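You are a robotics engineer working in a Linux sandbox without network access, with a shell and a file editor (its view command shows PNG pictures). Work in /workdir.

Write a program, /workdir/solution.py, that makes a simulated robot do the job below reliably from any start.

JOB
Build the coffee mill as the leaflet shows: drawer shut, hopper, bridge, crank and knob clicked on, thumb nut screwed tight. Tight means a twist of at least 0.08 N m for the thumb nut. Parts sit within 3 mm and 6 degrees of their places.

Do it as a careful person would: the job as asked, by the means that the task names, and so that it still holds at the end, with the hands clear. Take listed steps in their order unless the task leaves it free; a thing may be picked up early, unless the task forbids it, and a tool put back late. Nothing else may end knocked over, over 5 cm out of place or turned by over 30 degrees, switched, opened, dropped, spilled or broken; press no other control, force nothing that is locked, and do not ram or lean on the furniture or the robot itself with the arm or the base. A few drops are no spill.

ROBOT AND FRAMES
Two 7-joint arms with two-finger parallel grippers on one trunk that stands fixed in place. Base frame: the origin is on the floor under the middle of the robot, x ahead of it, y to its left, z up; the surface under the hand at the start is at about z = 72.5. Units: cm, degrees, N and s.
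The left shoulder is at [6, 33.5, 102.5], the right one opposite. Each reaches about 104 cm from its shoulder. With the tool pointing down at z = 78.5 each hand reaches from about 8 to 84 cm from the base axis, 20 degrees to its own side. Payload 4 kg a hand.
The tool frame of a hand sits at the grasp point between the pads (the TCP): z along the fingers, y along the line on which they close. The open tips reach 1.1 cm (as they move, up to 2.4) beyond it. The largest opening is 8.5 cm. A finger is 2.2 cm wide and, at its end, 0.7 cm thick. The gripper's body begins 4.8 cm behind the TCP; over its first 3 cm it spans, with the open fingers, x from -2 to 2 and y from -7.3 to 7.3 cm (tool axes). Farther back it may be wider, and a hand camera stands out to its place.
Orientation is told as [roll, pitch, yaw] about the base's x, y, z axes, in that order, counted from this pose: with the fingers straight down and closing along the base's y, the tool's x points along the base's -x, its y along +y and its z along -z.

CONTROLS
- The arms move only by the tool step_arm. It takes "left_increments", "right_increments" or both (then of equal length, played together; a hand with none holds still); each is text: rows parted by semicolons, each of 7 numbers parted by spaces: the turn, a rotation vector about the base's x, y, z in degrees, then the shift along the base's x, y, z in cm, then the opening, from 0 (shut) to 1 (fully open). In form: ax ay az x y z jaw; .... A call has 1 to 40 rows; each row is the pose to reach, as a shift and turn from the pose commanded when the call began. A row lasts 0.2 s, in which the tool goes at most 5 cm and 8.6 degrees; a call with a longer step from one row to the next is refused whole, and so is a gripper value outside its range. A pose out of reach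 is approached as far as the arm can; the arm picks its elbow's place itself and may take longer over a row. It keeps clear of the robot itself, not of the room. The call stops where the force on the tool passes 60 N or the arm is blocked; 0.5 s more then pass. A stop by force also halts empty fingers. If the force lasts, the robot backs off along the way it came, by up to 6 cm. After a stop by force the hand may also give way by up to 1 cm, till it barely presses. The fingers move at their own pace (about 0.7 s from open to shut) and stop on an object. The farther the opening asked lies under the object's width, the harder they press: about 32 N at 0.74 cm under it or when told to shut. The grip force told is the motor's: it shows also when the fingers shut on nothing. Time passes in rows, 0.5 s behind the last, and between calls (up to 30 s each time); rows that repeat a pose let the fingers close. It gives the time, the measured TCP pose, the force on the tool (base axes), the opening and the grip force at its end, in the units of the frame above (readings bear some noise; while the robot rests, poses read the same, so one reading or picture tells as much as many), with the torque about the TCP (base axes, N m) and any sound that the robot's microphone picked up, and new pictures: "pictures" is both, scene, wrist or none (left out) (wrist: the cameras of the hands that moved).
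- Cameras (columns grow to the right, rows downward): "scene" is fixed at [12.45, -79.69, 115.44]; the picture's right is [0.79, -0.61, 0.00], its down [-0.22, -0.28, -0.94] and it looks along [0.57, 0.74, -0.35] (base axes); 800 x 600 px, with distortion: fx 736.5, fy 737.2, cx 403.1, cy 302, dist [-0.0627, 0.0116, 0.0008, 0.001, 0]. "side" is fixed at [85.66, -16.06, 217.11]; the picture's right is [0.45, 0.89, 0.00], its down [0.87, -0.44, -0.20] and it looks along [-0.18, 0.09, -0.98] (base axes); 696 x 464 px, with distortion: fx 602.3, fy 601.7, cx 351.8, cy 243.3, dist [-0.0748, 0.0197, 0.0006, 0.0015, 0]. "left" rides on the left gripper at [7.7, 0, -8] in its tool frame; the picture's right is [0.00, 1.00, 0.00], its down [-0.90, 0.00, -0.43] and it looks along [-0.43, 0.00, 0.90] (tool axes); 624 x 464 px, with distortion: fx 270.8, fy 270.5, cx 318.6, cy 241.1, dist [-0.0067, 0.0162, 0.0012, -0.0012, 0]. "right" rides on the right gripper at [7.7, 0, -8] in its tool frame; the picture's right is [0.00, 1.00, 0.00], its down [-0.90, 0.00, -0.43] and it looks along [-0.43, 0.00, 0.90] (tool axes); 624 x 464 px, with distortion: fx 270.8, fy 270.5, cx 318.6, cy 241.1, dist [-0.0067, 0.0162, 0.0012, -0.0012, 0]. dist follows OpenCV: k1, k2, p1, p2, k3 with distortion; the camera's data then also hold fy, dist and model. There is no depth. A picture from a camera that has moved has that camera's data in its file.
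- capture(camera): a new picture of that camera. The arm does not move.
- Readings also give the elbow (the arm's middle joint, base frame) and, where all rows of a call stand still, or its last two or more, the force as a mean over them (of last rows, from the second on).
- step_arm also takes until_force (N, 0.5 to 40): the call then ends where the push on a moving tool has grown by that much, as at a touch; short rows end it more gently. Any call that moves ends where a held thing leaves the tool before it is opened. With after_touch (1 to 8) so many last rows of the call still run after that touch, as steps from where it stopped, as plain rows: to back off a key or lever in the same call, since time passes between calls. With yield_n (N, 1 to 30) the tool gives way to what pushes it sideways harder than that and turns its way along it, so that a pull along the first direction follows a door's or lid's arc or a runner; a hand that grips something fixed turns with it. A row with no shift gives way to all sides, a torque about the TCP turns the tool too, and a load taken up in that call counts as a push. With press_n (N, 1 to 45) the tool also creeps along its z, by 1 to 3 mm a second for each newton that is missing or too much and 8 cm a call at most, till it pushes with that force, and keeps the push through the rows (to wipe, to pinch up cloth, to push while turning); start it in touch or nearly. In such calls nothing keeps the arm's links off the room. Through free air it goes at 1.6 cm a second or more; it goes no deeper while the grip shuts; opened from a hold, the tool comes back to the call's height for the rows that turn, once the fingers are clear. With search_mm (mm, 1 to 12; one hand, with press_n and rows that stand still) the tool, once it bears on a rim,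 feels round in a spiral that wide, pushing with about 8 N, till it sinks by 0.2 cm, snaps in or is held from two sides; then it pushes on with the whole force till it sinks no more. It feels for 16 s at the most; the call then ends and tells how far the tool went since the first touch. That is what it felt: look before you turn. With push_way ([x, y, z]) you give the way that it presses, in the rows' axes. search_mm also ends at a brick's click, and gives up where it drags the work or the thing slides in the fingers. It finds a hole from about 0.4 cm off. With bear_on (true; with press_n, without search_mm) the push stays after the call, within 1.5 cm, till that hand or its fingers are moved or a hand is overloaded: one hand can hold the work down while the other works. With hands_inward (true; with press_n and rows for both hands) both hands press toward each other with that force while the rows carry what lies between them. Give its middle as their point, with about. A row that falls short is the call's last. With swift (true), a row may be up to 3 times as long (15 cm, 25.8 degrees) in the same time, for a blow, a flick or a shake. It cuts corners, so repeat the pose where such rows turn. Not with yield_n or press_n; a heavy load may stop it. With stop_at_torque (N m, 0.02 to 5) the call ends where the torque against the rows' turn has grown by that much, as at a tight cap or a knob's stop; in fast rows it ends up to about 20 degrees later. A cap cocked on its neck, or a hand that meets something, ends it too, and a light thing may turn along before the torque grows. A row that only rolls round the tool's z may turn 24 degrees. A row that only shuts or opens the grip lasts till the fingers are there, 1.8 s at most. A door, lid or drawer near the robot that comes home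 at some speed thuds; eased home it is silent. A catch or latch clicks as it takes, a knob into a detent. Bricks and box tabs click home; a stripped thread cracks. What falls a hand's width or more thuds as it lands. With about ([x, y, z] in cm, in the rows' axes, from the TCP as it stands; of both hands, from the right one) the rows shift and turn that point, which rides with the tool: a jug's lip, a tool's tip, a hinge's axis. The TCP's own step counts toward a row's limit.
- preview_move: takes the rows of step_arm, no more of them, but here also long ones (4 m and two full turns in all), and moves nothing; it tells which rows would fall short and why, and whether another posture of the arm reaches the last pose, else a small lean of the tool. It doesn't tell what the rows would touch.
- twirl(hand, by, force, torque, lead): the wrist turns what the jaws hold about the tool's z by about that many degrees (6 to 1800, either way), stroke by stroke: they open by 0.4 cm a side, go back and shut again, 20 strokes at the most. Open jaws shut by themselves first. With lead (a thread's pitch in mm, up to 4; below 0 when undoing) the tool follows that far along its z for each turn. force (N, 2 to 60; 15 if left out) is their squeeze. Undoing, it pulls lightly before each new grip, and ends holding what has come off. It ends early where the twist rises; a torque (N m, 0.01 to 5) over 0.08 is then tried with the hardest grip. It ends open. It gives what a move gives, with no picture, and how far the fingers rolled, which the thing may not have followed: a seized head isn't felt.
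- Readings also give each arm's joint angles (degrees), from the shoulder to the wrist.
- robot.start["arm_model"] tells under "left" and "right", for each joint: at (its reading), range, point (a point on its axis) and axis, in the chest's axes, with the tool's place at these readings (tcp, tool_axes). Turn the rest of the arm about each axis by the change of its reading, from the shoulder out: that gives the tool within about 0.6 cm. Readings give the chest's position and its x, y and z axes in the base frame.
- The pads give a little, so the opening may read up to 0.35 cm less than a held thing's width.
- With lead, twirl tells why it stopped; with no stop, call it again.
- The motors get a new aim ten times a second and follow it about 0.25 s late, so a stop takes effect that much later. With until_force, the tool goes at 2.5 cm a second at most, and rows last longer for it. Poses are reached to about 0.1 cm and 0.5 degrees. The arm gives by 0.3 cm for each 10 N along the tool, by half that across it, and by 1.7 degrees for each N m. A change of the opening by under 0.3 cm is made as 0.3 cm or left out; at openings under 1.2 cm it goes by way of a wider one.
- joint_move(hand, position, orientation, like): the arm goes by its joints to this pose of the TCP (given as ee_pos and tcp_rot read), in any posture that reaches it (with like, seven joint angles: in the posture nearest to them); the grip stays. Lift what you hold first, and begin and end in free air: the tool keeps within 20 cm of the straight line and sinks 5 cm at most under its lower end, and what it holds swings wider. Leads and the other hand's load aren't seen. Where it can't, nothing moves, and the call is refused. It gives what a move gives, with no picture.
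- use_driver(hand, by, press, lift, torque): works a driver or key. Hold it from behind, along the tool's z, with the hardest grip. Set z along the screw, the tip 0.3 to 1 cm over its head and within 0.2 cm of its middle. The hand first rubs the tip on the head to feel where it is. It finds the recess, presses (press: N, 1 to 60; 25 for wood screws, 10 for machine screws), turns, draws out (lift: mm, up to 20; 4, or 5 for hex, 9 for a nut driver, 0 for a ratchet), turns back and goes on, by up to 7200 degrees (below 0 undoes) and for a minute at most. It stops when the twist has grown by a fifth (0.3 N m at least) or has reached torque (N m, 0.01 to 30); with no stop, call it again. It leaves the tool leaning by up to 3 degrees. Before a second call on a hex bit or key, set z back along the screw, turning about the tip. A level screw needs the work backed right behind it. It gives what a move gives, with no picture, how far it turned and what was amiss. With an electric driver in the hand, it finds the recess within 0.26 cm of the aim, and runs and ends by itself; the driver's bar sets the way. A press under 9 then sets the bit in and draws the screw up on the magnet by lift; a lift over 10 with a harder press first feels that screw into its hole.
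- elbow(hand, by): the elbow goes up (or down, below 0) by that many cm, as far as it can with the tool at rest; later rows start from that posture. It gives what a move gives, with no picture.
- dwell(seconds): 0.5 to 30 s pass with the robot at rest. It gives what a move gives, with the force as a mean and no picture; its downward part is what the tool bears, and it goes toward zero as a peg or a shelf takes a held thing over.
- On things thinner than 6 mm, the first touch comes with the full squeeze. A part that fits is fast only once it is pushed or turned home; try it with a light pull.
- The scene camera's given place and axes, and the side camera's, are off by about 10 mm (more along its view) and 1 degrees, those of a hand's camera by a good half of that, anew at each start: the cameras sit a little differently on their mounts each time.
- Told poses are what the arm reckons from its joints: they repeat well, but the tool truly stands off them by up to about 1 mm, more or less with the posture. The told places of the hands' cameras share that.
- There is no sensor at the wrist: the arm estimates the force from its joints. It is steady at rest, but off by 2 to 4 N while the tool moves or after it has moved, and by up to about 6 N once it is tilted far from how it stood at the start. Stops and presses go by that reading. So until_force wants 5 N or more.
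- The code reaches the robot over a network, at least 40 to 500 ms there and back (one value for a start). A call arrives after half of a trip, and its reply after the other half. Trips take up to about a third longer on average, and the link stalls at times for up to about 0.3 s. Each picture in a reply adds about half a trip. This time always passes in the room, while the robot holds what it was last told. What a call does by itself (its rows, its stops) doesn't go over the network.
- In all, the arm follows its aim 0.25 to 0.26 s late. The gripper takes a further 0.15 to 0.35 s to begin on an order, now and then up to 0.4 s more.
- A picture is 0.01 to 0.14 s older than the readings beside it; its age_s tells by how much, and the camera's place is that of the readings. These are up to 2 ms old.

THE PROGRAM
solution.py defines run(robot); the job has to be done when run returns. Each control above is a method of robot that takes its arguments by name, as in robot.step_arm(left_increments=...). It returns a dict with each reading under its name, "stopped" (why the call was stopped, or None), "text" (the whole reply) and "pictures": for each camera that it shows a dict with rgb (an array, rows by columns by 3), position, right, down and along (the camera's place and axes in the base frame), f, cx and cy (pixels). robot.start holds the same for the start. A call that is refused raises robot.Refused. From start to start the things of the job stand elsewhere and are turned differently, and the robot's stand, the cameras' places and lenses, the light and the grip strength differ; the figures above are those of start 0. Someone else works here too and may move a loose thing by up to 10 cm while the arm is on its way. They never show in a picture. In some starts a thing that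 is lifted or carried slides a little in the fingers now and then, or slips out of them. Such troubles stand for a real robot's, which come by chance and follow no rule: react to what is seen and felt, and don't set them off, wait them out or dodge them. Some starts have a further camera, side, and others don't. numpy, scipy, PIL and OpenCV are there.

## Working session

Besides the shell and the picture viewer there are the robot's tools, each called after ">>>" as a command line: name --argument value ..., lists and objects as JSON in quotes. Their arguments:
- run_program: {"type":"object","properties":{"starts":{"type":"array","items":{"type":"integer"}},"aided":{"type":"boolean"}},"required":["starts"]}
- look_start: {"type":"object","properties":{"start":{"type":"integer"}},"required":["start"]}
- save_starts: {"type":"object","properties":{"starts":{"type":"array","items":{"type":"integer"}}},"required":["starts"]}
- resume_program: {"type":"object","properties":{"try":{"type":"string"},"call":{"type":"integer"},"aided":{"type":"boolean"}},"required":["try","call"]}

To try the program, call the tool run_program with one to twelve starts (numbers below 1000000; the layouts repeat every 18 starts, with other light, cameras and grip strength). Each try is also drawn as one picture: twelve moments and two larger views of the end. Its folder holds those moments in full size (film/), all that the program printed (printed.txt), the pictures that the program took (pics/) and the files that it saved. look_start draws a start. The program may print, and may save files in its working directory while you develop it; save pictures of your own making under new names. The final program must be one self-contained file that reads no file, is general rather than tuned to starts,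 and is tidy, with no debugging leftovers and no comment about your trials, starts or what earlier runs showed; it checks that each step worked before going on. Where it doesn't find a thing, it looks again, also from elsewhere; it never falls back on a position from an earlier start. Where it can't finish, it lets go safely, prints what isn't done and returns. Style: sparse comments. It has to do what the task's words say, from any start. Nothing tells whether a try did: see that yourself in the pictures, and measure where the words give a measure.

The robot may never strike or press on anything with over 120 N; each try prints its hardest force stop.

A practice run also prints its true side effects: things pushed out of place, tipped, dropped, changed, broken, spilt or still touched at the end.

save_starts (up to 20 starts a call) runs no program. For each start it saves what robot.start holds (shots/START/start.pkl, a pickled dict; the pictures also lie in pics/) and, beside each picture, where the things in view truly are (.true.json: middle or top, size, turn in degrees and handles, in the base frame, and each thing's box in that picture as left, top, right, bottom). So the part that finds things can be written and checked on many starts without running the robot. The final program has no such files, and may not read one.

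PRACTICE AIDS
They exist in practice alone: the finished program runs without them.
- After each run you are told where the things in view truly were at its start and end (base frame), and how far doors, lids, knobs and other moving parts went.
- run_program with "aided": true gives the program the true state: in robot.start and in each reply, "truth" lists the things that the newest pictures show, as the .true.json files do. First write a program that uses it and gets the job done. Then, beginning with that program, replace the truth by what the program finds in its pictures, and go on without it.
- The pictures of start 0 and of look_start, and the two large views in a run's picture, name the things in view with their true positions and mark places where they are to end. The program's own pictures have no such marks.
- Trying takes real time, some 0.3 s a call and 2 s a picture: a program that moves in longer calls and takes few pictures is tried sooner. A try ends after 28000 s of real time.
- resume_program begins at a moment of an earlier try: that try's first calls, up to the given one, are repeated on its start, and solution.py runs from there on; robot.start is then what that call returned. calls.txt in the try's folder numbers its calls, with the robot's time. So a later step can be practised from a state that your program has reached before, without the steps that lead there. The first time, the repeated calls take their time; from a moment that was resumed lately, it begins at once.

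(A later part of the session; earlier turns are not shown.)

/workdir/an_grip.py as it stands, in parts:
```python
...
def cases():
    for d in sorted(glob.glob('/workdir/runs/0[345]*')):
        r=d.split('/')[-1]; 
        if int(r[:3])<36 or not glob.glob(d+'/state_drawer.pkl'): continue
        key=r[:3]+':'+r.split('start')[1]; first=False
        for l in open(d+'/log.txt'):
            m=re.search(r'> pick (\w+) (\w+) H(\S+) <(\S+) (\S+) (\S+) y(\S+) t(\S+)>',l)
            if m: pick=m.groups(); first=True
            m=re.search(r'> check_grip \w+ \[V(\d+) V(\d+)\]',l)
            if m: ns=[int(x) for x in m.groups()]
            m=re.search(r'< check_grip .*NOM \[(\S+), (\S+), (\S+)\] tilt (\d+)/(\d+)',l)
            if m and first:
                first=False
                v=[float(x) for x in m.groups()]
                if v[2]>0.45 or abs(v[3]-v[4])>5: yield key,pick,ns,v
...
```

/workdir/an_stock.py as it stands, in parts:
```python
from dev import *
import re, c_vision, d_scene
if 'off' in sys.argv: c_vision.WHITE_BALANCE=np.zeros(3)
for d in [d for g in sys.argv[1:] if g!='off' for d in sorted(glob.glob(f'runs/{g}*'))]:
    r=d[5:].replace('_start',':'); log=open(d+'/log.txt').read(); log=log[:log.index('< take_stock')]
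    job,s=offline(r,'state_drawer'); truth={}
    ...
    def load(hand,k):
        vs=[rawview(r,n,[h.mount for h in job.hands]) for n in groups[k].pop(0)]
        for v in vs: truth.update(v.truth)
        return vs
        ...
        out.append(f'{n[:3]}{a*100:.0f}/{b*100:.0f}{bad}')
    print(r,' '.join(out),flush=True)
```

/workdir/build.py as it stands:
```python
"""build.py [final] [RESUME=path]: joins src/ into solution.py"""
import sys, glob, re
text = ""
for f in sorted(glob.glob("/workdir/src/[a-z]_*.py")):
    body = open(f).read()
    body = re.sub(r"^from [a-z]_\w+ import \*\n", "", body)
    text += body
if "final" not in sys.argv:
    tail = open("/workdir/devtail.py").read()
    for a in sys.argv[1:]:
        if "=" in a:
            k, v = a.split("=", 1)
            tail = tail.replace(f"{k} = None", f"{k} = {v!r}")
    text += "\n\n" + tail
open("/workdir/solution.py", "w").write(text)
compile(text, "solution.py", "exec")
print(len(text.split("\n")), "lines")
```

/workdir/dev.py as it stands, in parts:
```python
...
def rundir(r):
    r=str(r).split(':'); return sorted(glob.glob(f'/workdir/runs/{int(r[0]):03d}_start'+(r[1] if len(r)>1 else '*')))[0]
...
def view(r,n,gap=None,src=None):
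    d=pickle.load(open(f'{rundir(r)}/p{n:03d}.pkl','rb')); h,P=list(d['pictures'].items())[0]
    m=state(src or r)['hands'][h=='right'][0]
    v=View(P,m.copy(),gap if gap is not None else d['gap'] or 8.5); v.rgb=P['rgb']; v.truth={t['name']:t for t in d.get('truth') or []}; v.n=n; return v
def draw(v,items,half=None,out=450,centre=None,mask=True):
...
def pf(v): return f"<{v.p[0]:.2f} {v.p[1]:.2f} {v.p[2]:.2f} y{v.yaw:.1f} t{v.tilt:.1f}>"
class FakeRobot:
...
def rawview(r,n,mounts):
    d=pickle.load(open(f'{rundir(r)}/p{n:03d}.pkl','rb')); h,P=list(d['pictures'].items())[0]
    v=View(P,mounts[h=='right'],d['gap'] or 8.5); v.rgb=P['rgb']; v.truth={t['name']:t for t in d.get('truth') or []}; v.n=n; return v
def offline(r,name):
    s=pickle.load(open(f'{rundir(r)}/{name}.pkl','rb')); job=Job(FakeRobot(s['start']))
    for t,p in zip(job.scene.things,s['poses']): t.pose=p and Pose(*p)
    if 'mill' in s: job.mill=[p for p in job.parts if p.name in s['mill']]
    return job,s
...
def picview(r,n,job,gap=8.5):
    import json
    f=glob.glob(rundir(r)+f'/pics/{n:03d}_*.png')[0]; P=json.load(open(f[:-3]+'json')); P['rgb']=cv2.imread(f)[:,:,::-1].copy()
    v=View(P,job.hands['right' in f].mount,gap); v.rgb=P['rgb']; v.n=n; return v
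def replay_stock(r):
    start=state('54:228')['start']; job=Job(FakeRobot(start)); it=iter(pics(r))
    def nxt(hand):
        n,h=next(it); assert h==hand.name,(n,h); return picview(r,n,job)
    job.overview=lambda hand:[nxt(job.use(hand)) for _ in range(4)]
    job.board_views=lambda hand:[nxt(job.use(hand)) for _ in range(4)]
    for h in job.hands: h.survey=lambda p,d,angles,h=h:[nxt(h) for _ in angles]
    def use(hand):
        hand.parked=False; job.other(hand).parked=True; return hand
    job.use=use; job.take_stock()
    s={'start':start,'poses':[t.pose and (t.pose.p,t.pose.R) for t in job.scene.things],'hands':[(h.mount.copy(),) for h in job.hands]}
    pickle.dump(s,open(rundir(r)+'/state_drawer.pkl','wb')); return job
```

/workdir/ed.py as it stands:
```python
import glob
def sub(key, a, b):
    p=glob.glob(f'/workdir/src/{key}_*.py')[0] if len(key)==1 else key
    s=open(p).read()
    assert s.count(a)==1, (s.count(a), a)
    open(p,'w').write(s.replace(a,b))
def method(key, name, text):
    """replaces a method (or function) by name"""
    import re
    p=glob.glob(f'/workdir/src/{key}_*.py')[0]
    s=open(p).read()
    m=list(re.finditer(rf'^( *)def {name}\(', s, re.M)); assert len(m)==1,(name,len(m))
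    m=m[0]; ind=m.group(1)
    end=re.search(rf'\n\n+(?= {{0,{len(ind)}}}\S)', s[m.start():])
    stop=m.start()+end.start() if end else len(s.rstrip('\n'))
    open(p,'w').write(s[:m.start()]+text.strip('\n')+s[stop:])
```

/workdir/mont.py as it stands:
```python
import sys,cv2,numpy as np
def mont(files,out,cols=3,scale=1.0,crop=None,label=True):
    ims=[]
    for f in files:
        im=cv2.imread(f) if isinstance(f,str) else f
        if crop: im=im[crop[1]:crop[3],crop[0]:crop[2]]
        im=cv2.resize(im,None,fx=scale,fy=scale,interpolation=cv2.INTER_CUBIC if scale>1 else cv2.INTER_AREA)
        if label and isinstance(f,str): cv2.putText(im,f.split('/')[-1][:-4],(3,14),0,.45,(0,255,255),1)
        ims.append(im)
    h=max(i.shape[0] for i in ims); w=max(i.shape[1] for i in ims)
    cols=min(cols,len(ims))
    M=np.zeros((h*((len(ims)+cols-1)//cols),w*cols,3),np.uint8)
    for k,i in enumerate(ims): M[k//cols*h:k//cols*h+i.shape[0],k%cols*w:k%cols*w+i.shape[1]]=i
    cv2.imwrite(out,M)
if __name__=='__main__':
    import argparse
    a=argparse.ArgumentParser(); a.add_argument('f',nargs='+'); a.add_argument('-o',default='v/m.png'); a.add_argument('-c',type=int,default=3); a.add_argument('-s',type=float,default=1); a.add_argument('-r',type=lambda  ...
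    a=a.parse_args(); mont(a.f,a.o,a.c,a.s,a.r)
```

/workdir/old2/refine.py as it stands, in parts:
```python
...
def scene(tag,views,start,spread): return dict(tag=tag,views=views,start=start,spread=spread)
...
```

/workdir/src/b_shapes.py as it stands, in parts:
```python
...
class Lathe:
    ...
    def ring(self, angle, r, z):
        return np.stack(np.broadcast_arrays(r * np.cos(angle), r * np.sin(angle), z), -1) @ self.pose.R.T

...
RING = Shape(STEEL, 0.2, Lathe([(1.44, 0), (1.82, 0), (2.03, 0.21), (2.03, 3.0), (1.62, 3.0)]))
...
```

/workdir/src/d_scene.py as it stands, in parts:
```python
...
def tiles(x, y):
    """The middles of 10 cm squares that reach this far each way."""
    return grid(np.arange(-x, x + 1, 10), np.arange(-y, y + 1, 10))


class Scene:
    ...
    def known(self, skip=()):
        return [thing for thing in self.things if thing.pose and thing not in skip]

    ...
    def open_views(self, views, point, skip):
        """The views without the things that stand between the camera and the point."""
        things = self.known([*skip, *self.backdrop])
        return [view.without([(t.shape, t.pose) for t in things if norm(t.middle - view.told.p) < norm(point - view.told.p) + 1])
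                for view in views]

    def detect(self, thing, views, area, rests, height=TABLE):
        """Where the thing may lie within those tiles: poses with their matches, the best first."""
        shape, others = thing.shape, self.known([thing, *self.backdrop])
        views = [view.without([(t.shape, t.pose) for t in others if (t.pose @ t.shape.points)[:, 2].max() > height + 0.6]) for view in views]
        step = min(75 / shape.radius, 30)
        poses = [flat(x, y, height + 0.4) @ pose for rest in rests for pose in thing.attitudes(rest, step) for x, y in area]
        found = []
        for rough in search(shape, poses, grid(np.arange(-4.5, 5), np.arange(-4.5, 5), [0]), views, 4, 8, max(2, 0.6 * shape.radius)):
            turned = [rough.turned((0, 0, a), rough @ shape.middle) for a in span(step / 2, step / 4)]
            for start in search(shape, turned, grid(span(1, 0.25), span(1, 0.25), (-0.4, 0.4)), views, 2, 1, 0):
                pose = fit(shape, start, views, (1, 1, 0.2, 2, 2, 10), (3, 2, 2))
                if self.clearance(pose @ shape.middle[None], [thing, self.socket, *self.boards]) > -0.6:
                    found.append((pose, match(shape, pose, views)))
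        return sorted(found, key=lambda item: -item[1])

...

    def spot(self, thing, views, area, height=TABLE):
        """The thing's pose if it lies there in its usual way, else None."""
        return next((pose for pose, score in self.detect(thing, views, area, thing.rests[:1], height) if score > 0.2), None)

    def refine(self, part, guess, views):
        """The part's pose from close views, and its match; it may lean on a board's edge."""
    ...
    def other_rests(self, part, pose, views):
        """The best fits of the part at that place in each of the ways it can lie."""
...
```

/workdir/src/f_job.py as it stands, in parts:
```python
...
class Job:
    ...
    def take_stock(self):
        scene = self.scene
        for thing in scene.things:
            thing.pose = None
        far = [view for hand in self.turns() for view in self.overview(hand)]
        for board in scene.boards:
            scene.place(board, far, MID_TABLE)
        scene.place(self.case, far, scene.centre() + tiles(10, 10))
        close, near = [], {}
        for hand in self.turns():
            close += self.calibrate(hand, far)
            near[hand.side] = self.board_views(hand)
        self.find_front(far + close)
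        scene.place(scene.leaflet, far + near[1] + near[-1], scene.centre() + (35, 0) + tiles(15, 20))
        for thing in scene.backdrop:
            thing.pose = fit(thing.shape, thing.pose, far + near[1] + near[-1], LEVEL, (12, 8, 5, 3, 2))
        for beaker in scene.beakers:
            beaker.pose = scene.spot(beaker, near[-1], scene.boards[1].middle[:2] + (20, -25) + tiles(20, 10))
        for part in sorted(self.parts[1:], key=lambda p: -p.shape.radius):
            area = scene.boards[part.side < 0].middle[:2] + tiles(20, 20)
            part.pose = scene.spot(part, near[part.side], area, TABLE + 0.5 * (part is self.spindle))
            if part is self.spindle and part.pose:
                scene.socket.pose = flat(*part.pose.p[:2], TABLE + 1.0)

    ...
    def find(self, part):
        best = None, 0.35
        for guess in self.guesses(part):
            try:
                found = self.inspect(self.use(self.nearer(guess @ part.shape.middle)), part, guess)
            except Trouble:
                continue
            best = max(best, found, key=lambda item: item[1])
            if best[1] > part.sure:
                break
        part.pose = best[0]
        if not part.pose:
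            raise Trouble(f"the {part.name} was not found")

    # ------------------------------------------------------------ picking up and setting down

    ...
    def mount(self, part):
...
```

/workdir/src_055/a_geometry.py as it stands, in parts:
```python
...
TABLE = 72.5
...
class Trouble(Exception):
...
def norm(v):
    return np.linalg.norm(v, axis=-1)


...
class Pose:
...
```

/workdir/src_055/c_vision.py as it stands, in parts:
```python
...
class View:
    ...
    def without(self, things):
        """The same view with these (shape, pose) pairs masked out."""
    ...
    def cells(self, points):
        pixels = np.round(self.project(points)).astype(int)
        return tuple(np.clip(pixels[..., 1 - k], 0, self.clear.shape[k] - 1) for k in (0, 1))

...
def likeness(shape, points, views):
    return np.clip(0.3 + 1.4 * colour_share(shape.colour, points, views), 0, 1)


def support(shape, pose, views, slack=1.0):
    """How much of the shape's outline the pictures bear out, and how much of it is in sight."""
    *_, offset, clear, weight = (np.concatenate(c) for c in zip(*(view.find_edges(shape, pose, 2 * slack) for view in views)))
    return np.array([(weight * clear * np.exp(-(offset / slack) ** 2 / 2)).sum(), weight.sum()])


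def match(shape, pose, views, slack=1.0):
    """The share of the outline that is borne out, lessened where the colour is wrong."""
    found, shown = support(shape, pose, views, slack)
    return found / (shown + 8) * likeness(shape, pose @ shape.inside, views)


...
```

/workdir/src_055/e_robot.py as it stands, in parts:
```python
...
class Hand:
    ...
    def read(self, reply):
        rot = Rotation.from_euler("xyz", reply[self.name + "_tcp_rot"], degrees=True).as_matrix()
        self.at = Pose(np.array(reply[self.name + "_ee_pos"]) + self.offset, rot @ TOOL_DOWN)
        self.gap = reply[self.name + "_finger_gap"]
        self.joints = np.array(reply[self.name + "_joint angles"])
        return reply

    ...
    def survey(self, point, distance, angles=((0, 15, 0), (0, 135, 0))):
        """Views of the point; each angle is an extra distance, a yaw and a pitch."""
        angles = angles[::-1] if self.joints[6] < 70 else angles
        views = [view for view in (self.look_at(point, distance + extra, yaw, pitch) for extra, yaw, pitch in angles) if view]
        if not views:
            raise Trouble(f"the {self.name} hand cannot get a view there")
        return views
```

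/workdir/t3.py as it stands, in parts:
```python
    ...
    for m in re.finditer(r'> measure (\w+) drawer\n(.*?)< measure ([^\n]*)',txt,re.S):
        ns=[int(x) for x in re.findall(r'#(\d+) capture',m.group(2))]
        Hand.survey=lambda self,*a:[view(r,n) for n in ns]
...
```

```bash
cd /workdir && cp -r src src_056 && python - <<'EOF'
from ed import *
sub('d','''    def spot(self, thing, views, area, height=TABLE):
        """The thing's pose if it lies there in its usual way, else None."""
        return next((pose for pose, score in self.detect(thing, views, area, thing.rests[:1], height) if score > 0.2), None)''',
'''    def spot(self, thing, views, area, height=TABLE, least=0.2):
        """The thing's pose if it lies there in its usual way, else None."""
        return next((pose for pose, score in self.detect(thing, views, area, thing.rests[:1], height) if score > least), None)''')
sub('f','''        for part in sorted(self.parts[1:], key=lambda p: -p.shape.radius):
            area = scene.boards[part.side < 0].middle[:2] + tiles(20, 20)
            part.pose = scene.spot(part, near[part.side], area, TABLE + 0.5 * (part is self.spindle))
''','''        for least, part in itertools.product((0.47, 0.2), sorted(self.parts[1:], key=lambda p: -p.shape.radius)):  # clear matches first
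            area = scene.boards[part.side < 0].middle[:2] + tiles(20, 20)
            part.pose = part.pose or scene.spot(part, near[part.side], area, TABLE + 0.5 * (part is self.spindle), least)
''')
method('f','inspect','''
    def lookalikes(self, part):
        loose = [other for other in self.parts if other not in (part, *self.mill)]
        return [other for other in loose if other.shape.colour is part.shape.colour and abs(other.shape.radius - part.shape.radius) < 1]

    def inspect(self, hand, part, guess):
        """The part's pose near the guess, and its match. Of poses that match alike, the one that explains most edges wins."""
        middle, lookalikes = guess @ part.shape.middle, self.lookalikes(part)
        views = self.scene.open_views(hand.survey(middle, 14 + 1.2 * part.shape.radius), middle, [part, self.scene.socket, *lookalikes])
        fits = [self.scene.refine(part, guess, views)]
        if guess is not part.pose or fits[0][1] < part.sure:
            fits += self.scene.other_rests(part, fits[0][0], views)
        least = 0.8 * max(score for _, score in fits)
        pose, score = max((found for found in fits if found[1] >= least), key=lambda found: support(part.shape, found[0], views) @ (1, -0.2))
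        for other in lookalikes if score < part.sure else ():
            for rival, _ in self.scene.other_rests(other, pose, views):
                same_place = norm(rival @ other.shape.middle - pose @ part.shape.middle) < 0.6 * part.shape.radius
                if same_place and match(other.shape, rival, views) > score + 0.12:
                    other.pose = rival
                    raise Trouble(f"the {other.name} was taken for the {part.name}")
        return pose, score
''')
sub('f','''        if not part.pose:
            raise Trouble(f"the {part.name} was not found")''','''        if not part.pose:
            for other in self.lookalikes(part):
                other.pose, other.last = None, other.pose or other.last
            raise Trouble(f"the {part.name} was not found")''')
EOF
cat > t6.py <<'EOF'
from dev import *
import re
r='54:228'; log=open(rundir(r)+'/log.txt').read(); log=log[:log.index('< take_stock')]
job,s=offline(r,'state_drawer')
for h,m in zip(job.hands,s['hands']): h.mount[:]=m[0]
g=[[int(n) for n in re.findall(r'#(\d+) capture',m)] for m in re.findall(r'> board_views left.*?< board_views',log,re.S)]
vs=[rawview(r,n,[h.mount for h in job.hands]) for n in g[0]]
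job.ring.pose=None
f=job.scene.detect(job.ring,vs,job.scene.boards[0].middle[:2]+tiles(20,20),job.ring.rests[:1])
print([(pf(p),round(s,2)) for p,s in f])
cv2.imwrite('o.png',np.vstack([np.hstack([draw(v,[(RING,p)],half=60,out=300) for v in vs]) for p,s in f[:3]]))
EOF
OMP_NUM_THREADS=1 python t6.py; cp runs/056_start305/state_drawer.pkl old305.pkl; cat > t4.py <<'EOF'
from dev import *
job=replay_stock('56:305')
for p in job.parts: print(p.name,p.pose and pf(p.pose))
EOF
OMP_NUM_THREADS=1 python t4.py
```

```text
[('<46.70 43.16 73.10 y8.0 t0.8>', np.float64(0.78)), ('<42.63 34.34 72.50 y-12.7 t1.1>', np.float64(0.67)), ('<45.68 32.55 72.50 y-11.6 t0.8>', np.float64(0.31)), ('<45.70 47.39 72.54 y1.2 t1.2>', np.float64(0.17)), ('<56.11 48.94 72.58 y-0.4 t0.2>', np.float64(0.15)), ('<44.43 46.47 73.37 y0.1 t0.7>', np.float64(0.14)), ('<26.43 31.50 73.21 y-0.0 t1.6>', np.float64(0.12)), ('<28.57 30.35 73.32 y11.7 t0.4>', np.float64(0.11))]
case <52.63 3.10 72.50 y-129.7 t0.0>
drawer <32.07 23.23 73.33 y-70.3 t1.2>
ring <32.32 36.24 72.37 y11.8 t4.4>
spindle <58.43 25.33 73.40 y3.1 t0.4>
hopper <56.66 -32.32 72.26 y-0.4 t1.7>
bridge <62.75 20.18 72.84 y161.6 t4.2>
collar <44.39 -9.14 72.44 y-15.0 t0.1>
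crank <38.66 -26.91 72.99 y76.5 t0.6>
nut <57.62 -14.89 73.23 y-0.6 t0.9>
knob <41.03 -31.62 73.25 y-85.8 t78.1>
```

View /workdir/o.png

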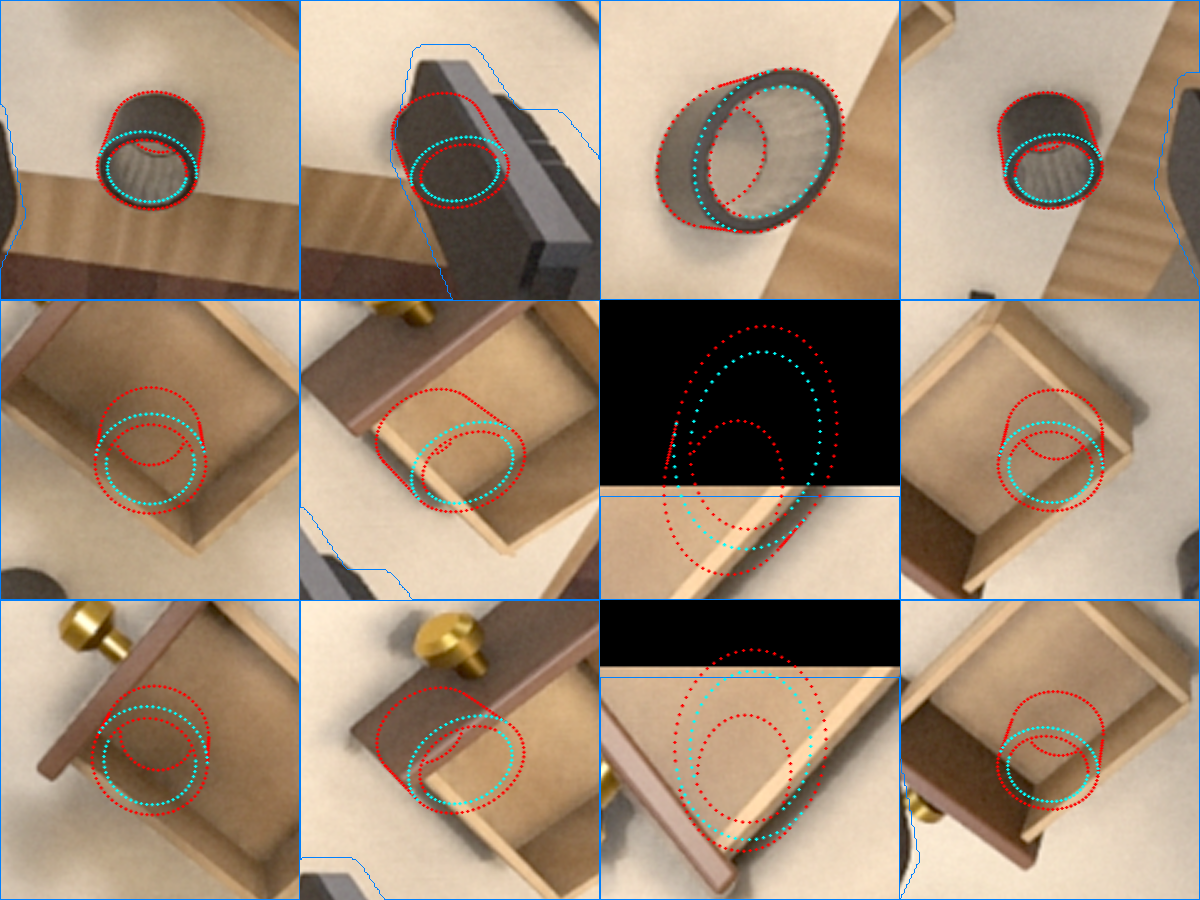

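```bash
cd /workdir && cat >> t6.py <<'EOF'
others=job.scene.known([job.ring,*job.scene.backdrop])
ms=[v.without([(t.shape,t.pose) for t in others]) for v in vs]
for p,s in f[:3]: print([support(RING,p,[v]).round(1) for v in ms],likeness(RING,p@RING.inside,ms))
print([(getattr(t,'name',''),pf(t.pose)) for t in others])
print([(pf(v.told)) for v in vs])
for v in ms:
    c=v.cells(f[1][0]@RING.points); print(v.clear[c].mean(), v.clear.mean())
cv2.imwrite('o.png',np.hstack([draw(v,[(RING,f[1][0])],half=312,out=400) for v in ms]))
EOF
OMP_NUM_THREADS=1 python t6.py
```

```text
[('<46.70 43.16 73.10 y8.0 t0.8>', np.float64(0.78)), ('<42.63 34.34 72.50 y-12.7 t1.1>', np.float64(0.67)), ('<45.68 32.55 72.50 y-11.6 t0.8>', np.float64(0.31)), ('<45.70 47.39 72.54 y1.2 t1.2>', np.float64(0.17)), ('<56.11 48.94 72.58 y-0.4 t0.2>', np.float64(0.15)), ('<44.43 46.47 73.37 y0.1 t0.7>', np.float64(0.14)), ('<26.43 31.50 73.21 y-0.0 t1.6>', np.float64(0.12)), ('<28.57 30.35 73.32 y11.7 t0.4>', np.float64(0.11))]
[array([118.5, 149.1]), array([6.7, 7. ]), array([118.7, 157.1]), array([119.8, 147.1])] 1.0
[array([0., 0.]), array([21.2, 25.2]), array([18.5, 25.7]), array([0., 0.])] 1.0
[array([0., 0.]), array([2.5, 5.4]), array([ 6.7, 16.2]), array([0., 0.])] 1.0
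[('', '<63.67 -39.80 72.50 y8.1 t1.1>'), ('', '<73.12 -35.43 72.47 y-2.1 t0.6>'), ('', '<81.63 -38.72 73.31 y0.0 t0.0>'), ('', '<59.22 30.49 73.50 y0.0 t0.0>'), ('case', '<50.68 8.33 72.50 y-89.7 t0.0>'), ('drawer', '<46.39 29.43 73.17 y58.7 t0.2>'), ('spindle', '<59.22 30.49 73.44 y9.1 t0.1>'), ('hopper', '<64.08 -5.17 73.20 y3.9 t0.8>'), ('bridge', '<62.62 43.70 72.91 y180.0 t4.3>'), ('collar', '<48.78 -27.79 72.41 y15.9 t0.8>'), ('crank', '<56.57 -13.30 73.22 y159.4 t0.9>'), ('nut', '<55.06 -22.26 73.15 y-0.8 t1.3>'), ('knob', '<44.96 -9.56 73.94 y-125.4 t77.4>')]
['<45.17 23.89 98.18 y-169.7 t154.3>', '<63.04 23.97 98.18 y-170.8 t154.7>', '<50.34 32.61 98.13 y105.4 t154.3>', '<28.35 32.74 98.18 y105.2 t154.6>']
0.0 0.7259201
0.13986014 0.72918737
0.16383617 0.7118527
0.0 0.69388956
```

View /workdir/o.png

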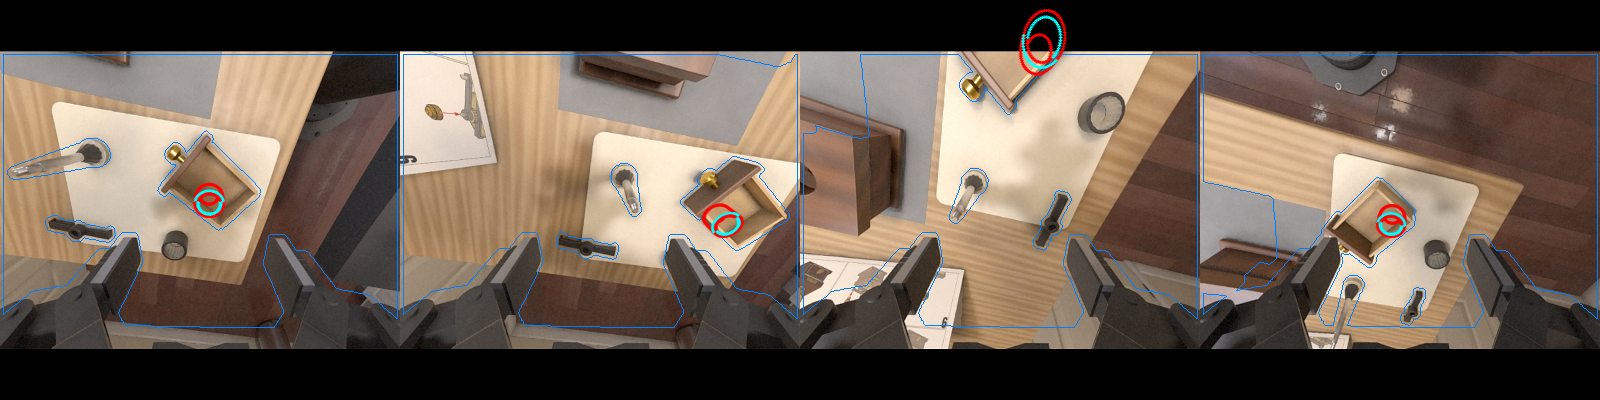

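```bash
cd /workdir && python - <<'EOF'
from ed import *
sub('d','''                    found.append((pose, match(shape, pose, views)))''','''                    in_sight = sum(view.clear[view.cells(pose @ shape.points)].mean() for view in views)
                    found.append((pose, match(shape, pose, views) * min(1, 0.2 + in_sight)))''')
EOF
(OMP_NUM_THREADS=1 timeout 570 python an_stock.py 054 > st54.txt 2>&1 &) ; cat > t7.py <<'EOF'
from dev import *
import shutil
s=pickle.load(open('old305.pkl','rb')); job=Job(FakeRobot(s['start']))
for t,p in zip(job.scene.things,s['poses']): t.pose=p and Pose(*p)
for h,m in zip(job.hands,s['hands']): h.mount[:]=m[0]
job.mill=job.parts[:6]
class H:
    def __init__(s,ns): s.ns=ns
    def survey(s,*a): return [picview('56:305',n,job) for n in s.ns]
n0=job.nut.pose
for ns,g in (((335,337),job.collar.pose),((345,348),n0)):
    t=time.time()
    try: r=job.inspect(H(ns),job.collar,g); print(pf(r[0]),r[1])
    except Trouble as e: print(e)
    print(pf(job.nut.pose),time.time()-t)
EOF
OMP_NUM_THREADS=1 python t7.py; sleep 400; cat st54.txt
```

```text
the nut was taken for the collar
<57.57 -14.90 73.30 y-19.8 t0.0> 1.8847341537475586
<44.27 -9.28 73.29 y-4.5 t32.6> 0.5538021279217953
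<57.57 -14.90 73.30 y-19.8 t0.0> 1.5915579795837402
054:225 B59/32 B48/38 cas37/20 L81/39 k69/22 k74/24 k46/13 dra68/22 hop63/12 spi60/22 bri61/27 cra73/29 rin43/22 kno53/24 col74/37 nut69/23 rin43/22
054:226 B64/39 B52/35 cas55/16 L81/39 k78/21 k76/17 k11/1 dra37/24 hop66/11 spi58/24 bri59/19 cra68/35 rin62/21 kno54/0 col76/32 nut46/0 dra37/24 nut46/0
054:227 B45/34 B49/33 cas42/14 L75/48 k71/23 k74/27 k67/25 dra60/20 hop63/7 spi62/23 bri56/27 cra65/36 rin67/19 kno51/43 col68/37 nut65/21
054:228 B63/38 B39/34 cas41/19 L84/53 k76/13 k77/16 k9/1 dra66/25 hop65/7 spi67/23 bri59/32 cra69/18 rin78/34 kno56/27 col72/34 nut67/0
054:229 B42/26 B60/34 cas35/15 L71/33 k67/22 k68/17 k0/0 dra57/23 hop59/7 spi61/22 bri60/21 cra60/30 rin70/18 kno42/22 col37/37 nut62/32 kno42/22 col37/0
054:230 B54/28 B50/35 cas31/17 L68/44 k73/14 k72/27 k29/6 dra65/25 hop63/10 spi65/21 bri62/28 cra62/31 rin72/19 kno52/38 col68/27 nut37/23 nut37/23
054:231 B55/33 B60/37 cas50/16 L74/40 k73/26 k78/16 k29/15 dra41/21 hop33/8 spi60/18 bri51/26 cra66/17 rin70/12 kno51/31 col81/34 nut76/20 dra41/21 hop33/8
```

```bash
cd /workdir && python - <<'EOF'
from ed import *
sub('f','''scene.spot(beaker, near[-1], scene''','''scene.spot(beaker, far + near[-1], scene''')
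EOF
time OMP_NUM_THREADS=1 python an_stock.py 054_start226 054_start228 054_start229; python build.py; cat sm.py | head -40
```

```text
054:226 B64/39 B52/35 cas55/19 L81/39 k75/18 k71/23 k29/2 dra37/22 hop66/11 spi58/24 bri59/19 cra68/25 rin62/21 kno54/24 col76/32 nut46/0 dra37/24 nut46/0
054:228 B63/38 B39/34 cas41/19 L84/53 k72/24 k72/26 k69/20 dra66/28 hop65/14 spi67/23 bri59/32 cra69/13 rin78/34 kno56/27 col72/34 nut67/0
054:229 B42/26 B60/34 cas35/14 L71/32 k61/16 k64/42 k72/27 dra57/22 hop59/7 spi61/22 bri60/21 cra48/30 rin70/18 kno42/22 col37/36 nut62/32 kno42/22 col37/0
1767 lines
import sys,re,glob
for d in [d for r in sys.argv[1:] if r[0].isdigit() for d in sorted(glob.glob(f'/workdir/runs/{int(r.split(":")[0]):03d}_start'+(r.split(":")[1] if ":" in r else "*")))]:
    print('==',d.split('/')[-1])
    n=0; last=''
    for l in open(d+'/log.txt'):
        l=l.strip()
        m=re.match(r'#(\d+)',l)
        if m: n=int(m.group(1))
        short=re.sub(r' cpu [\d.]+','',l).replace(', ',' ')
        if l.startswith('!') and l.split(':',1)[1]!=last: print(' ',n,short); last=l.split(':',1)[1]
        elif l.startswith('> mount'): last=''
        elif l.startswith('< lower False'): print(' ',n,'lower False')
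        elif 'Traceback' in l or 'Error' in l or 'REFUSED' in l: print(' ',n,short[:200])
        elif 'search_mm' in l or 'thud' in l or 'crack' in l or 'passed' in l: print(' ',re.sub(r'\[.*gap','',short)[:150])
        elif l.startswith('< check_grip'):
            v=[float(x) for x in re.findall(r'-?\d+\.\d+',l)]
            if 'v' in sys.argv or max(map(abs,v[:3]))>0.25 or max(map(abs,v[3:6]))>5 or len(v)>9 and max(map(abs,v[6:9]))>0.25: print(' ',n,short[14:])
        elif l.startswith('< measure ') or l.startswith('< find '):
            if 'v' in sys.argv or l.startswith('< measure inf'): print(' ',n,short)
real	2m44.089s
user	2m43.339s
sys	0m0.359s
```

```bash
cd /workdir && sed -i "s/    print(r,' '.join(out),flush=True)/    print(r,' '.join(out),flush=True)\n    if 'b' in os.environ.get('V',''): print([b.pose and b.middle.round(1) for b in job.scene.beakers],[(k,v['centre']) for k,v in truth.items() if k not in TRUE.values()], truth['mill crank']['centre'])/; s/^import re, c_vision/import os, re, c_vision/" an_stock.py && V=b OMP_NUM_THREADS=1 python an_stock.py 054_start229 054_start226
```

```text
054:229 B42/26 B60/34 cas35/14 L71/32 k61/16 k65/41 k72/27 dra57/23 hop59/5 spi61/21 bri60/21 cra48/30 rin70/18 kno42/22 col37/36 nut62/32 kno42/22 col37/0
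[array([ 58.4, -50. ,  76.7]), array([ 67.9, -45.6,  76.7]), array([ 77.6, -50.2,  76.5])] [('cream prep board', [46.7, 28.2, 73.4]), ('yellow beaker', [58.5, -50.0, 76.9]), ('green prep board', [46.0, -23.2, 72.9]), ('yellow beaker lid', [57.5, -60.5, 73.5]), ('green beaker', [68.0, -45.5, 76.9]), ('coffee mill leaflet', [82.5, -8.3, 85.8]), ('purple beaker', [77.5, -50.0, 76.9])] [38.5, -36.0, 74.1]
054:226 B64/39 B52/35 cas55/19 L81/39 k75/18 k71/23 k29/2 dra37/22 hop66/11 spi58/24 bri59/19 cra68/35 rin62/21 kno54/24 col76/32 nut46/0 dra37/24 nut46/0
[array([ 63.6, -59.7,  76.8]), array([ 73. , -55.3,  76.9]), array([ 82.3, -59.4,  76.9])] [('cream prep board', [51.6, 17.1, 73.4]), ('green prep board', [53.0, -34.9, 72.9]), ('yellow beaker', [63.5, -60.0, 76.9]), ('coffee mill leaflet', [88.6, -12.5, 85.8]), ('green beaker', [73.0, -55.5, 76.9]), ('purple beaker', [82.5, -60.0, 76.9]), ('yellow beaker lid', [62.5, -70.5, 73.5])] [57.5, -23.7, 74.4]
```

>>> run_program --starts '[305,301,310,313,317,323]' --aided true

```text
start 305: the program ran to its end; ended at 1019 s after 452 calls; force stops 0; side effects: none; picture: runs/057_start305/film.png
truly, at the start (base frame, cm): coffee mill case middle [52.8, 3.0, 76.6], turned -130.0 degrees; grounds drawer middle [34.9, 24.3, 75.5], turned -70.0 degrees; burr ring middle [32.3, 36.0, 74.5], turned -63.0 degrees; burr spindle middle [58.4, 25.4, 79.1], turned -90.0 degrees; notched collar middle [44.3, -9.0, 73.5], turned 1.0 degrees; bean hopper middle [56.5, -32.1, 75.1], turned 178.0 degrees; bearing bridge middle [62.8, 20.2, 74.0], turned 162.0 degrees; mill crank middle [39.5, -23.1, 74.4], turned 76.0 degrees; thumb nut middle [57.6, -14.8, 74.2], turned 153.0 degrees; crank knob middle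 [40.9, -33.2, 74.1], turned -113.0 degrees; cream prep board middle [48.4, 30.9, 73.4], turned -90.0 degrees; green prep board middle [47.2, -20.3, 72.9], turned -89.0 degrees; yellow beaker middle [58.5, -45.0, 76.9], turned -90.0 degrees; green beaker middle [68.0, -40.5, 76.9], turned -90.0 degrees; coffee mill leaflet middle [82.0, 14.6, 85.8], turned -95.0 degrees; purple beaker middle [77.5, -45.0, 76.9], turned -90.0 degrees
truly, at the end (base frame, cm): coffee mill case middle [52.9, 6.7, 76.6], turned -90.0 degrees; grounds drawer middle [50.2, 6.7, 75.9], turned -90.0 degrees; burr ring middle [52.6, 6.8, 80.2], turned 2.0 degrees; burr spindle middle [52.6, 6.7, 83.5], turned -43.0 degrees; notched collar middle [52.6, 6.7, 86.5], turned -52.0 degrees; bean hopper middle [52.6, 6.7, 82.7], turned -41.0 degrees; bearing bridge middle [52.6, 6.7, 85.1], turned 90.0 degrees; mill crank middle [52.5, 2.8, 88.0], turned -91.0 degrees; thumb nut middle [52.6, 6.6, 89.1], turned 176.0 degrees; crank knob middle [52.4, -1.2, 89.6], turned -47.0 degrees; cream prep board middle [48.4, 30.9, 73.4], turned -90.0 degrees; yellow beaker middle [58.5, -45.0, 76.9], turned -90.0 degrees; green prep board middle [47.2, -20.3, 72.9], turned -89.0 degrees; yellow beaker lid middle [57.5, -55.5, 73.5], turned -90.0 degrees; green beaker middle [68.0, -40.5, 76.9], turned -90.0 degrees; green beaker lid middle [57.5, -65.0, 73.5], turned -90.0 degrees
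Trouble: the drawer does not go in.
The coffee mill is built.
calls 452 t 1018.7 cpu 121

start 301: the program ran to its end; ended at 1193 s after 430 calls; force stops 0; side effects: none; picture: runs/057_start301/film.png
truly, at the start (base frame, cm): coffee mill case middle [54.4, 0.1, 76.6], turned 22.0 degrees; grounds drawer middle [47.4, 20.5, 75.5], turned -100.0 degrees; burr ring middle [56.4, 37.1, 74.8], turned -71.0 degrees; burr spindle middle [57.0, 23.4, 79.1], turned -86.0 degrees; notched collar middle [62.7, -32.8, 73.4], turned 109.0 degrees; bean hopper middle [59.5, -16.3, 75.3], turned -34.0 degrees; bearing bridge middle [47.5, 35.5, 74.0], turned 116.0 degrees; mill crank middle [38.5, -36.0, 74.1], turned -99.0 degrees; thumb nut middle [38.2, -14.1, 74.2], turned -152.0 degrees; crank knob middle [57.0, -35.6, 73.7], turned -87.0 degrees; cream prep board middle [46.7, 28.2, 73.4], turned -86.0 degrees; green prep board middle [46.0, -23.2, 72.9], turned -86.0 degrees; coffee mill leaflet middle [82.5, -8.3, 85.8], turned -93.0 degrees; green beaker middle [68.0, -45.5, 76.9], turned -90.0 degrees
truly, at the end (base frame, cm): coffee mill case middle [50.1, 0.8, 76.6], turned -90.0 degrees; grounds drawer middle [47.4, 0.8, 75.9], turned -90.0 degrees; burr ring middle [49.8, 0.7, 80.2], turned -21.0 degrees; burr spindle middle [49.8, 0.8, 83.5], turned -40.0 degrees; notched collar middle [49.8, 0.8, 86.5], turned 56.0 degrees; bean hopper middle [49.8, 0.8, 82.7], turned -88.0 degrees; bearing bridge middle [49.8, 0.8, 85.1], turned 90.0 degrees; mill crank middle [49.7, -3.1, 88.0], turned -91.0 degrees; thumb nut middle [49.8, 0.7, 89.1], turned -164.0 degrees; crank knob middle [49.7, -7.1, 89.6], turned -149.0 degrees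; cream prep board middle [46.7, 28.2, 73.4], turned -86.0 degrees; yellow beaker middle [58.5, -50.0, 76.9], turned -90.0 degrees; green prep board middle [46.0, -23.2, 72.9], turned -86.0 degrees; yellow beaker lid middle [57.5, -60.5, 73.5], turned -90.0 degrees; green beaker middle [68.0, -45.5, 76.9], turned -90.0 degrees
Trouble: the collar slipped out of the fingers.
The coffee mill is built.
calls 430 t 1193.0 cpu 104

start 310: the program ran to its end; ended at 1100 s after 432 calls; force stops 0; side effects: none; picture: runs/057_start310/film.png
truly, at the start (base frame, cm): coffee mill case middle [55.7, -8.6, 76.6], turned -97.0 degrees; grounds drawer middle [38.1, 6.3, 75.5], turned 98.0 degrees; burr ring middle [42.8, 22.7, 74.8], turned 5.0 degrees; burr spindle middle [63.3, 9.6, 79.1], turned -86.0 degrees; notched collar middle [54.2, -27.0, 73.7], turned -156.0 degrees; bean hopper middle [43.1, -46.2, 75.1], turned 4.0 degrees; bearing bridge middle [60.1, 24.2, 74.0], turned 148.0 degrees; mill crank middle [62.1, -41.9, 74.1], turned -27.0 degrees; thumb nut middle [39.8, -25.0, 74.2], turned -36.0 degrees; crank knob middle [33.1, -21.0, 73.7], turned 110.0 degrees; green prep board middle [46.2, -34.2, 72.9], turned -88.0 degrees; cream prep board middle [52.9, 14.3, 73.4], turned -86.0 degrees; coffee mill leaflet middle [82.5, -8.3, 85.8], turned -96.0 degrees; green beaker middle [68.0, -55.5, 76.9], turned -90.0 degrees; yellow beaker middle [58.5, -60.0, 76.9], turned -90.0 degrees
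truly, at the end (base frame, cm): coffee mill case middle [50.0, -10.0, 76.6], turned -90.0 degrees; grounds drawer middle [47.3, -10.0, 75.9], turned -90.0 degrees; burr ring middle [49.7, -10.0, 80.2], turned 63.0 degrees; burr spindle middle [49.7, -10.0, 83.5], turned -47.0 degrees; notched collar middle [49.7, -10.0, 86.5], turned 178.0 degrees; bean hopper middle [49.7, -10.0, 82.7], turned 92.0 degrees; bearing bridge middle [49.7, -10.0, 85.1], turned 90.0 degrees; mill crank middle [49.5, -13.9, 88.0], turned -93.0 degrees; thumb nut middle [49.6, -10.1, 89.1], turned -74.0 degrees; crank knob middle [49.3, -17.9, 89.6], turned 39.0 degrees; green prep board middle [46.2, -34.2, 72.9], turned -88.0 degrees; yellow beaker middle [58.5, -60.0, 76.9], turned -90.0 degrees
Trouble: the hopper is not in its place.
The coffee mill is built.
calls 432 t 1099.7 cpu 112

start 313: the program ran to its end; ended at 1040 s after 469 calls; force stops 0; side effects: none; picture: runs/057_start313/film.png
truly, at the start (base frame, cm): coffee mill case middle [69.5, -4.1, 76.6], turned -105.0 degrees; grounds drawer middle [50.0, 15.4, 75.3], turned 53.0 degrees; burr ring middle [59.7, 29.8, 74.8], turned 156.0 degrees; burr spindle middle [72.7, 21.8, 79.1], turned -93.0 degrees; notched collar middle [56.2, -37.7, 73.7], turned 88.0 degrees; bean hopper middle [77.7, -18.8, 75.0], turned 86.0 degrees; bearing bridge middle [64.1, 17.8, 74.0], turned 28.0 degrees; mill crank middle [70.8, -30.8, 74.4], turned 12.0 degrees; thumb nut middle [51.8, -20.0, 74.2], turned 118.0 degrees; crank knob middle [61.5, -30.8, 74.5], turned -154.0 degrees; green prep board middle [62.5, -29.6, 72.9], turned -85.0 degrees; cream prep board middle [63.0, 27.8, 73.4], turned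 -93.0 degrees
truly, at the end (base frame, cm): coffee mill case middle [62.2, -3.9, 76.6], turned -91.0 degrees; grounds drawer middle [59.5, -3.9, 75.9], turned -91.0 degrees; burr ring middle [61.9, -3.9, 80.2], turned -146.0 degrees; burr spindle middle [61.9, -3.9, 83.5], turned -67.0 degrees; notched collar middle [61.9, -3.9, 86.5], turned -171.0 degrees; bean hopper middle [61.9, -3.9, 82.7], turned 161.0 degrees; bearing bridge middle [61.9, -3.9, 85.1], turned 89.0 degrees; mill crank middle [61.8, -7.8, 88.0], turned -92.0 degrees; thumb nut middle [61.9, -4.0, 89.1], turned 75.0 degrees; crank knob middle [61.6, -11.8, 89.6], turned -53.0 degrees; green prep board middle [62.5, -29.6, 72.9], turned -85.0 degrees; cream prep board middle [63.0, 27.8, 73.4], turned -93.0 degrees
The coffee mill is built.
calls 469 t 1039.9 cpu 127

start 317: the program ran to its end; ended at 1043 s after 398 calls; force stops 0; side effects: none; picture: runs/057_start317/film.png
truly, at the start (base frame, cm): coffee mill case middle [63.2, -2.6, 76.6], turned 44.0 degrees; grounds drawer middle [44.5, 17.6, 75.5], turned -143.0 degrees; burr ring middle [48.4, 34.2, 74.8], turned 38.0 degrees; burr spindle middle [68.8, 19.0, 79.1], turned -89.0 degrees; notched collar middle [42.0, -35.2, 73.7], turned -138.0 degrees; bean hopper middle [64.9, -21.4, 75.3], turned -126.0 degrees; bearing bridge middle [59.4, 27.0, 74.3], turned 26.0 degrees; mill crank middle [71.9, -35.0, 74.1], turned -121.0 degrees; thumb nut middle [48.9, -21.0, 74.2], turned -160.0 degrees; crank knob middle [48.1, -29.1, 74.5], turned -125.0 degrees; cream prep board middle [58.8, 24.4, 73.4], turned -89.0 degrees; green prep board middle [56.6, -29.7, 72.9], turned -97.0 degrees; coffee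 mill leaflet middle [87.0, 5.9, 85.8], turned -90.0 degrees; yellow beaker middle [68.5, -50.0, 76.9], turned -90.0 degrees; green beaker middle [78.0, -45.5, 76.9], turned -90.0 degrees
truly, at the end (base frame, cm): coffee mill case middle [58.2, -3.9, 76.6], turned -90.0 degrees; grounds drawer middle [55.5, -4.0, 75.9], turned -90.0 degrees; burr ring middle [57.9, -3.9, 80.2], turned 71.0 degrees; burr spindle middle [57.9, -3.9, 83.5], turned -32.0 degrees; notched collar middle [57.9, -3.9, 86.5], turned 166.0 degrees; bean hopper middle [57.9, -3.9, 82.7], turned 178.0 degrees; bearing bridge middle [57.9, -3.9, 85.1], turned 90.0 degrees; mill crank middle [57.9, -7.8, 88.0], turned -90.0 degrees; thumb nut middle [57.9, -4.0, 89.1], turned 133.0 degrees; crank knob middle [57.9, -11.8, 89.6], turned -55.0 degrees; green prep board middle [56.6, -29.7, 72.9], turned -97.0 degrees; cream prep board middle [58.8, 24.4, 73.4], turned -89.0 degrees; yellow beaker middle [68.5, -50.0, 76.9], turned -90.0 degrees
The coffee mill is built.
calls 398 t 1042.9 cpu 95

start 323: the program ran to its end; ended at 953 s after 397 calls; force stops 0; side effects: none; picture: runs/057_start323/film.png
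truly, at the start (base frame, cm): coffee mill case middle [52.8, 3.0, 76.6], turned -130.0 degrees; grounds drawer middle [34.9, 24.3, 75.5], turned -70.0 degrees; burr ring middle [32.3, 36.0, 74.5], turned -63.0 degrees; burr spindle middle [58.4, 25.4, 79.1], turned -90.0 degrees; notched collar middle [44.3, -9.0, 73.5], turned 1.0 degrees; bean hopper middle [56.5, -32.1, 75.1], turned 178.0 degrees; bearing bridge middle [62.8, 20.2, 74.0], turned 162.0 degrees; mill crank middle [39.5, -23.1, 74.4], turned 76.0 degrees; thumb nut middle [57.6, -14.8, 74.2], turned 153.0 degrees; crank knob middle [40.9, -33.2, 74.1], turned -113.0 degrees; green prep board middle [47.2, -20.3, 72.9], turned -89.0 degrees; cream prep board middle [48.4, 30.9, 73.4], turned -90.0 degrees; yellow beaker middle [58.5, -45.0, 76.9], turned -90.0 degrees
truly, at the end (base frame, cm): coffee mill case middle [53.0, 6.7, 76.6], turned -90.0 degrees; grounds drawer middle [50.3, 6.8, 75.9], turned -90.0 degrees; burr ring middle [52.6, 6.7, 80.2], turned -11.0 degrees; burr spindle middle [52.7, 6.7, 83.5], turned -18.0 degrees; notched collar middle [52.7, 6.7, 86.5], turned 10.0 degrees; bean hopper middle [52.7, 6.8, 82.7], turned -44.0 degrees; bearing bridge middle [52.7, 6.7, 85.1], turned 90.0 degrees; mill crank middle [52.6, 2.9, 88.0], turned -91.0 degrees; thumb nut middle [52.7, 6.6, 89.1], turned 107.0 degrees; crank knob middle [52.6, -1.2, 89.6], turned -39.0 degrees; cream prep board middle [48.4, 30.9, 73.4], turned -90.0 degrees; yellow beaker middle [58.5, -45.0, 76.9], turned -90.0 degrees; green prep board middle [47.2, -20.3, 72.9], turned -89.0 degrees; yellow beaker lid middle [57.5, -55.5, 73.5], turned -90.0 degrees; green beaker middle [68.0, -40.5, 76.9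], turned -90.0 degrees; green beaker lid middle [57.5, -65.0, 73.5], turned -90.0 degrees
The coffee mill is built.
calls 397 t 952.4 cpu 113
```

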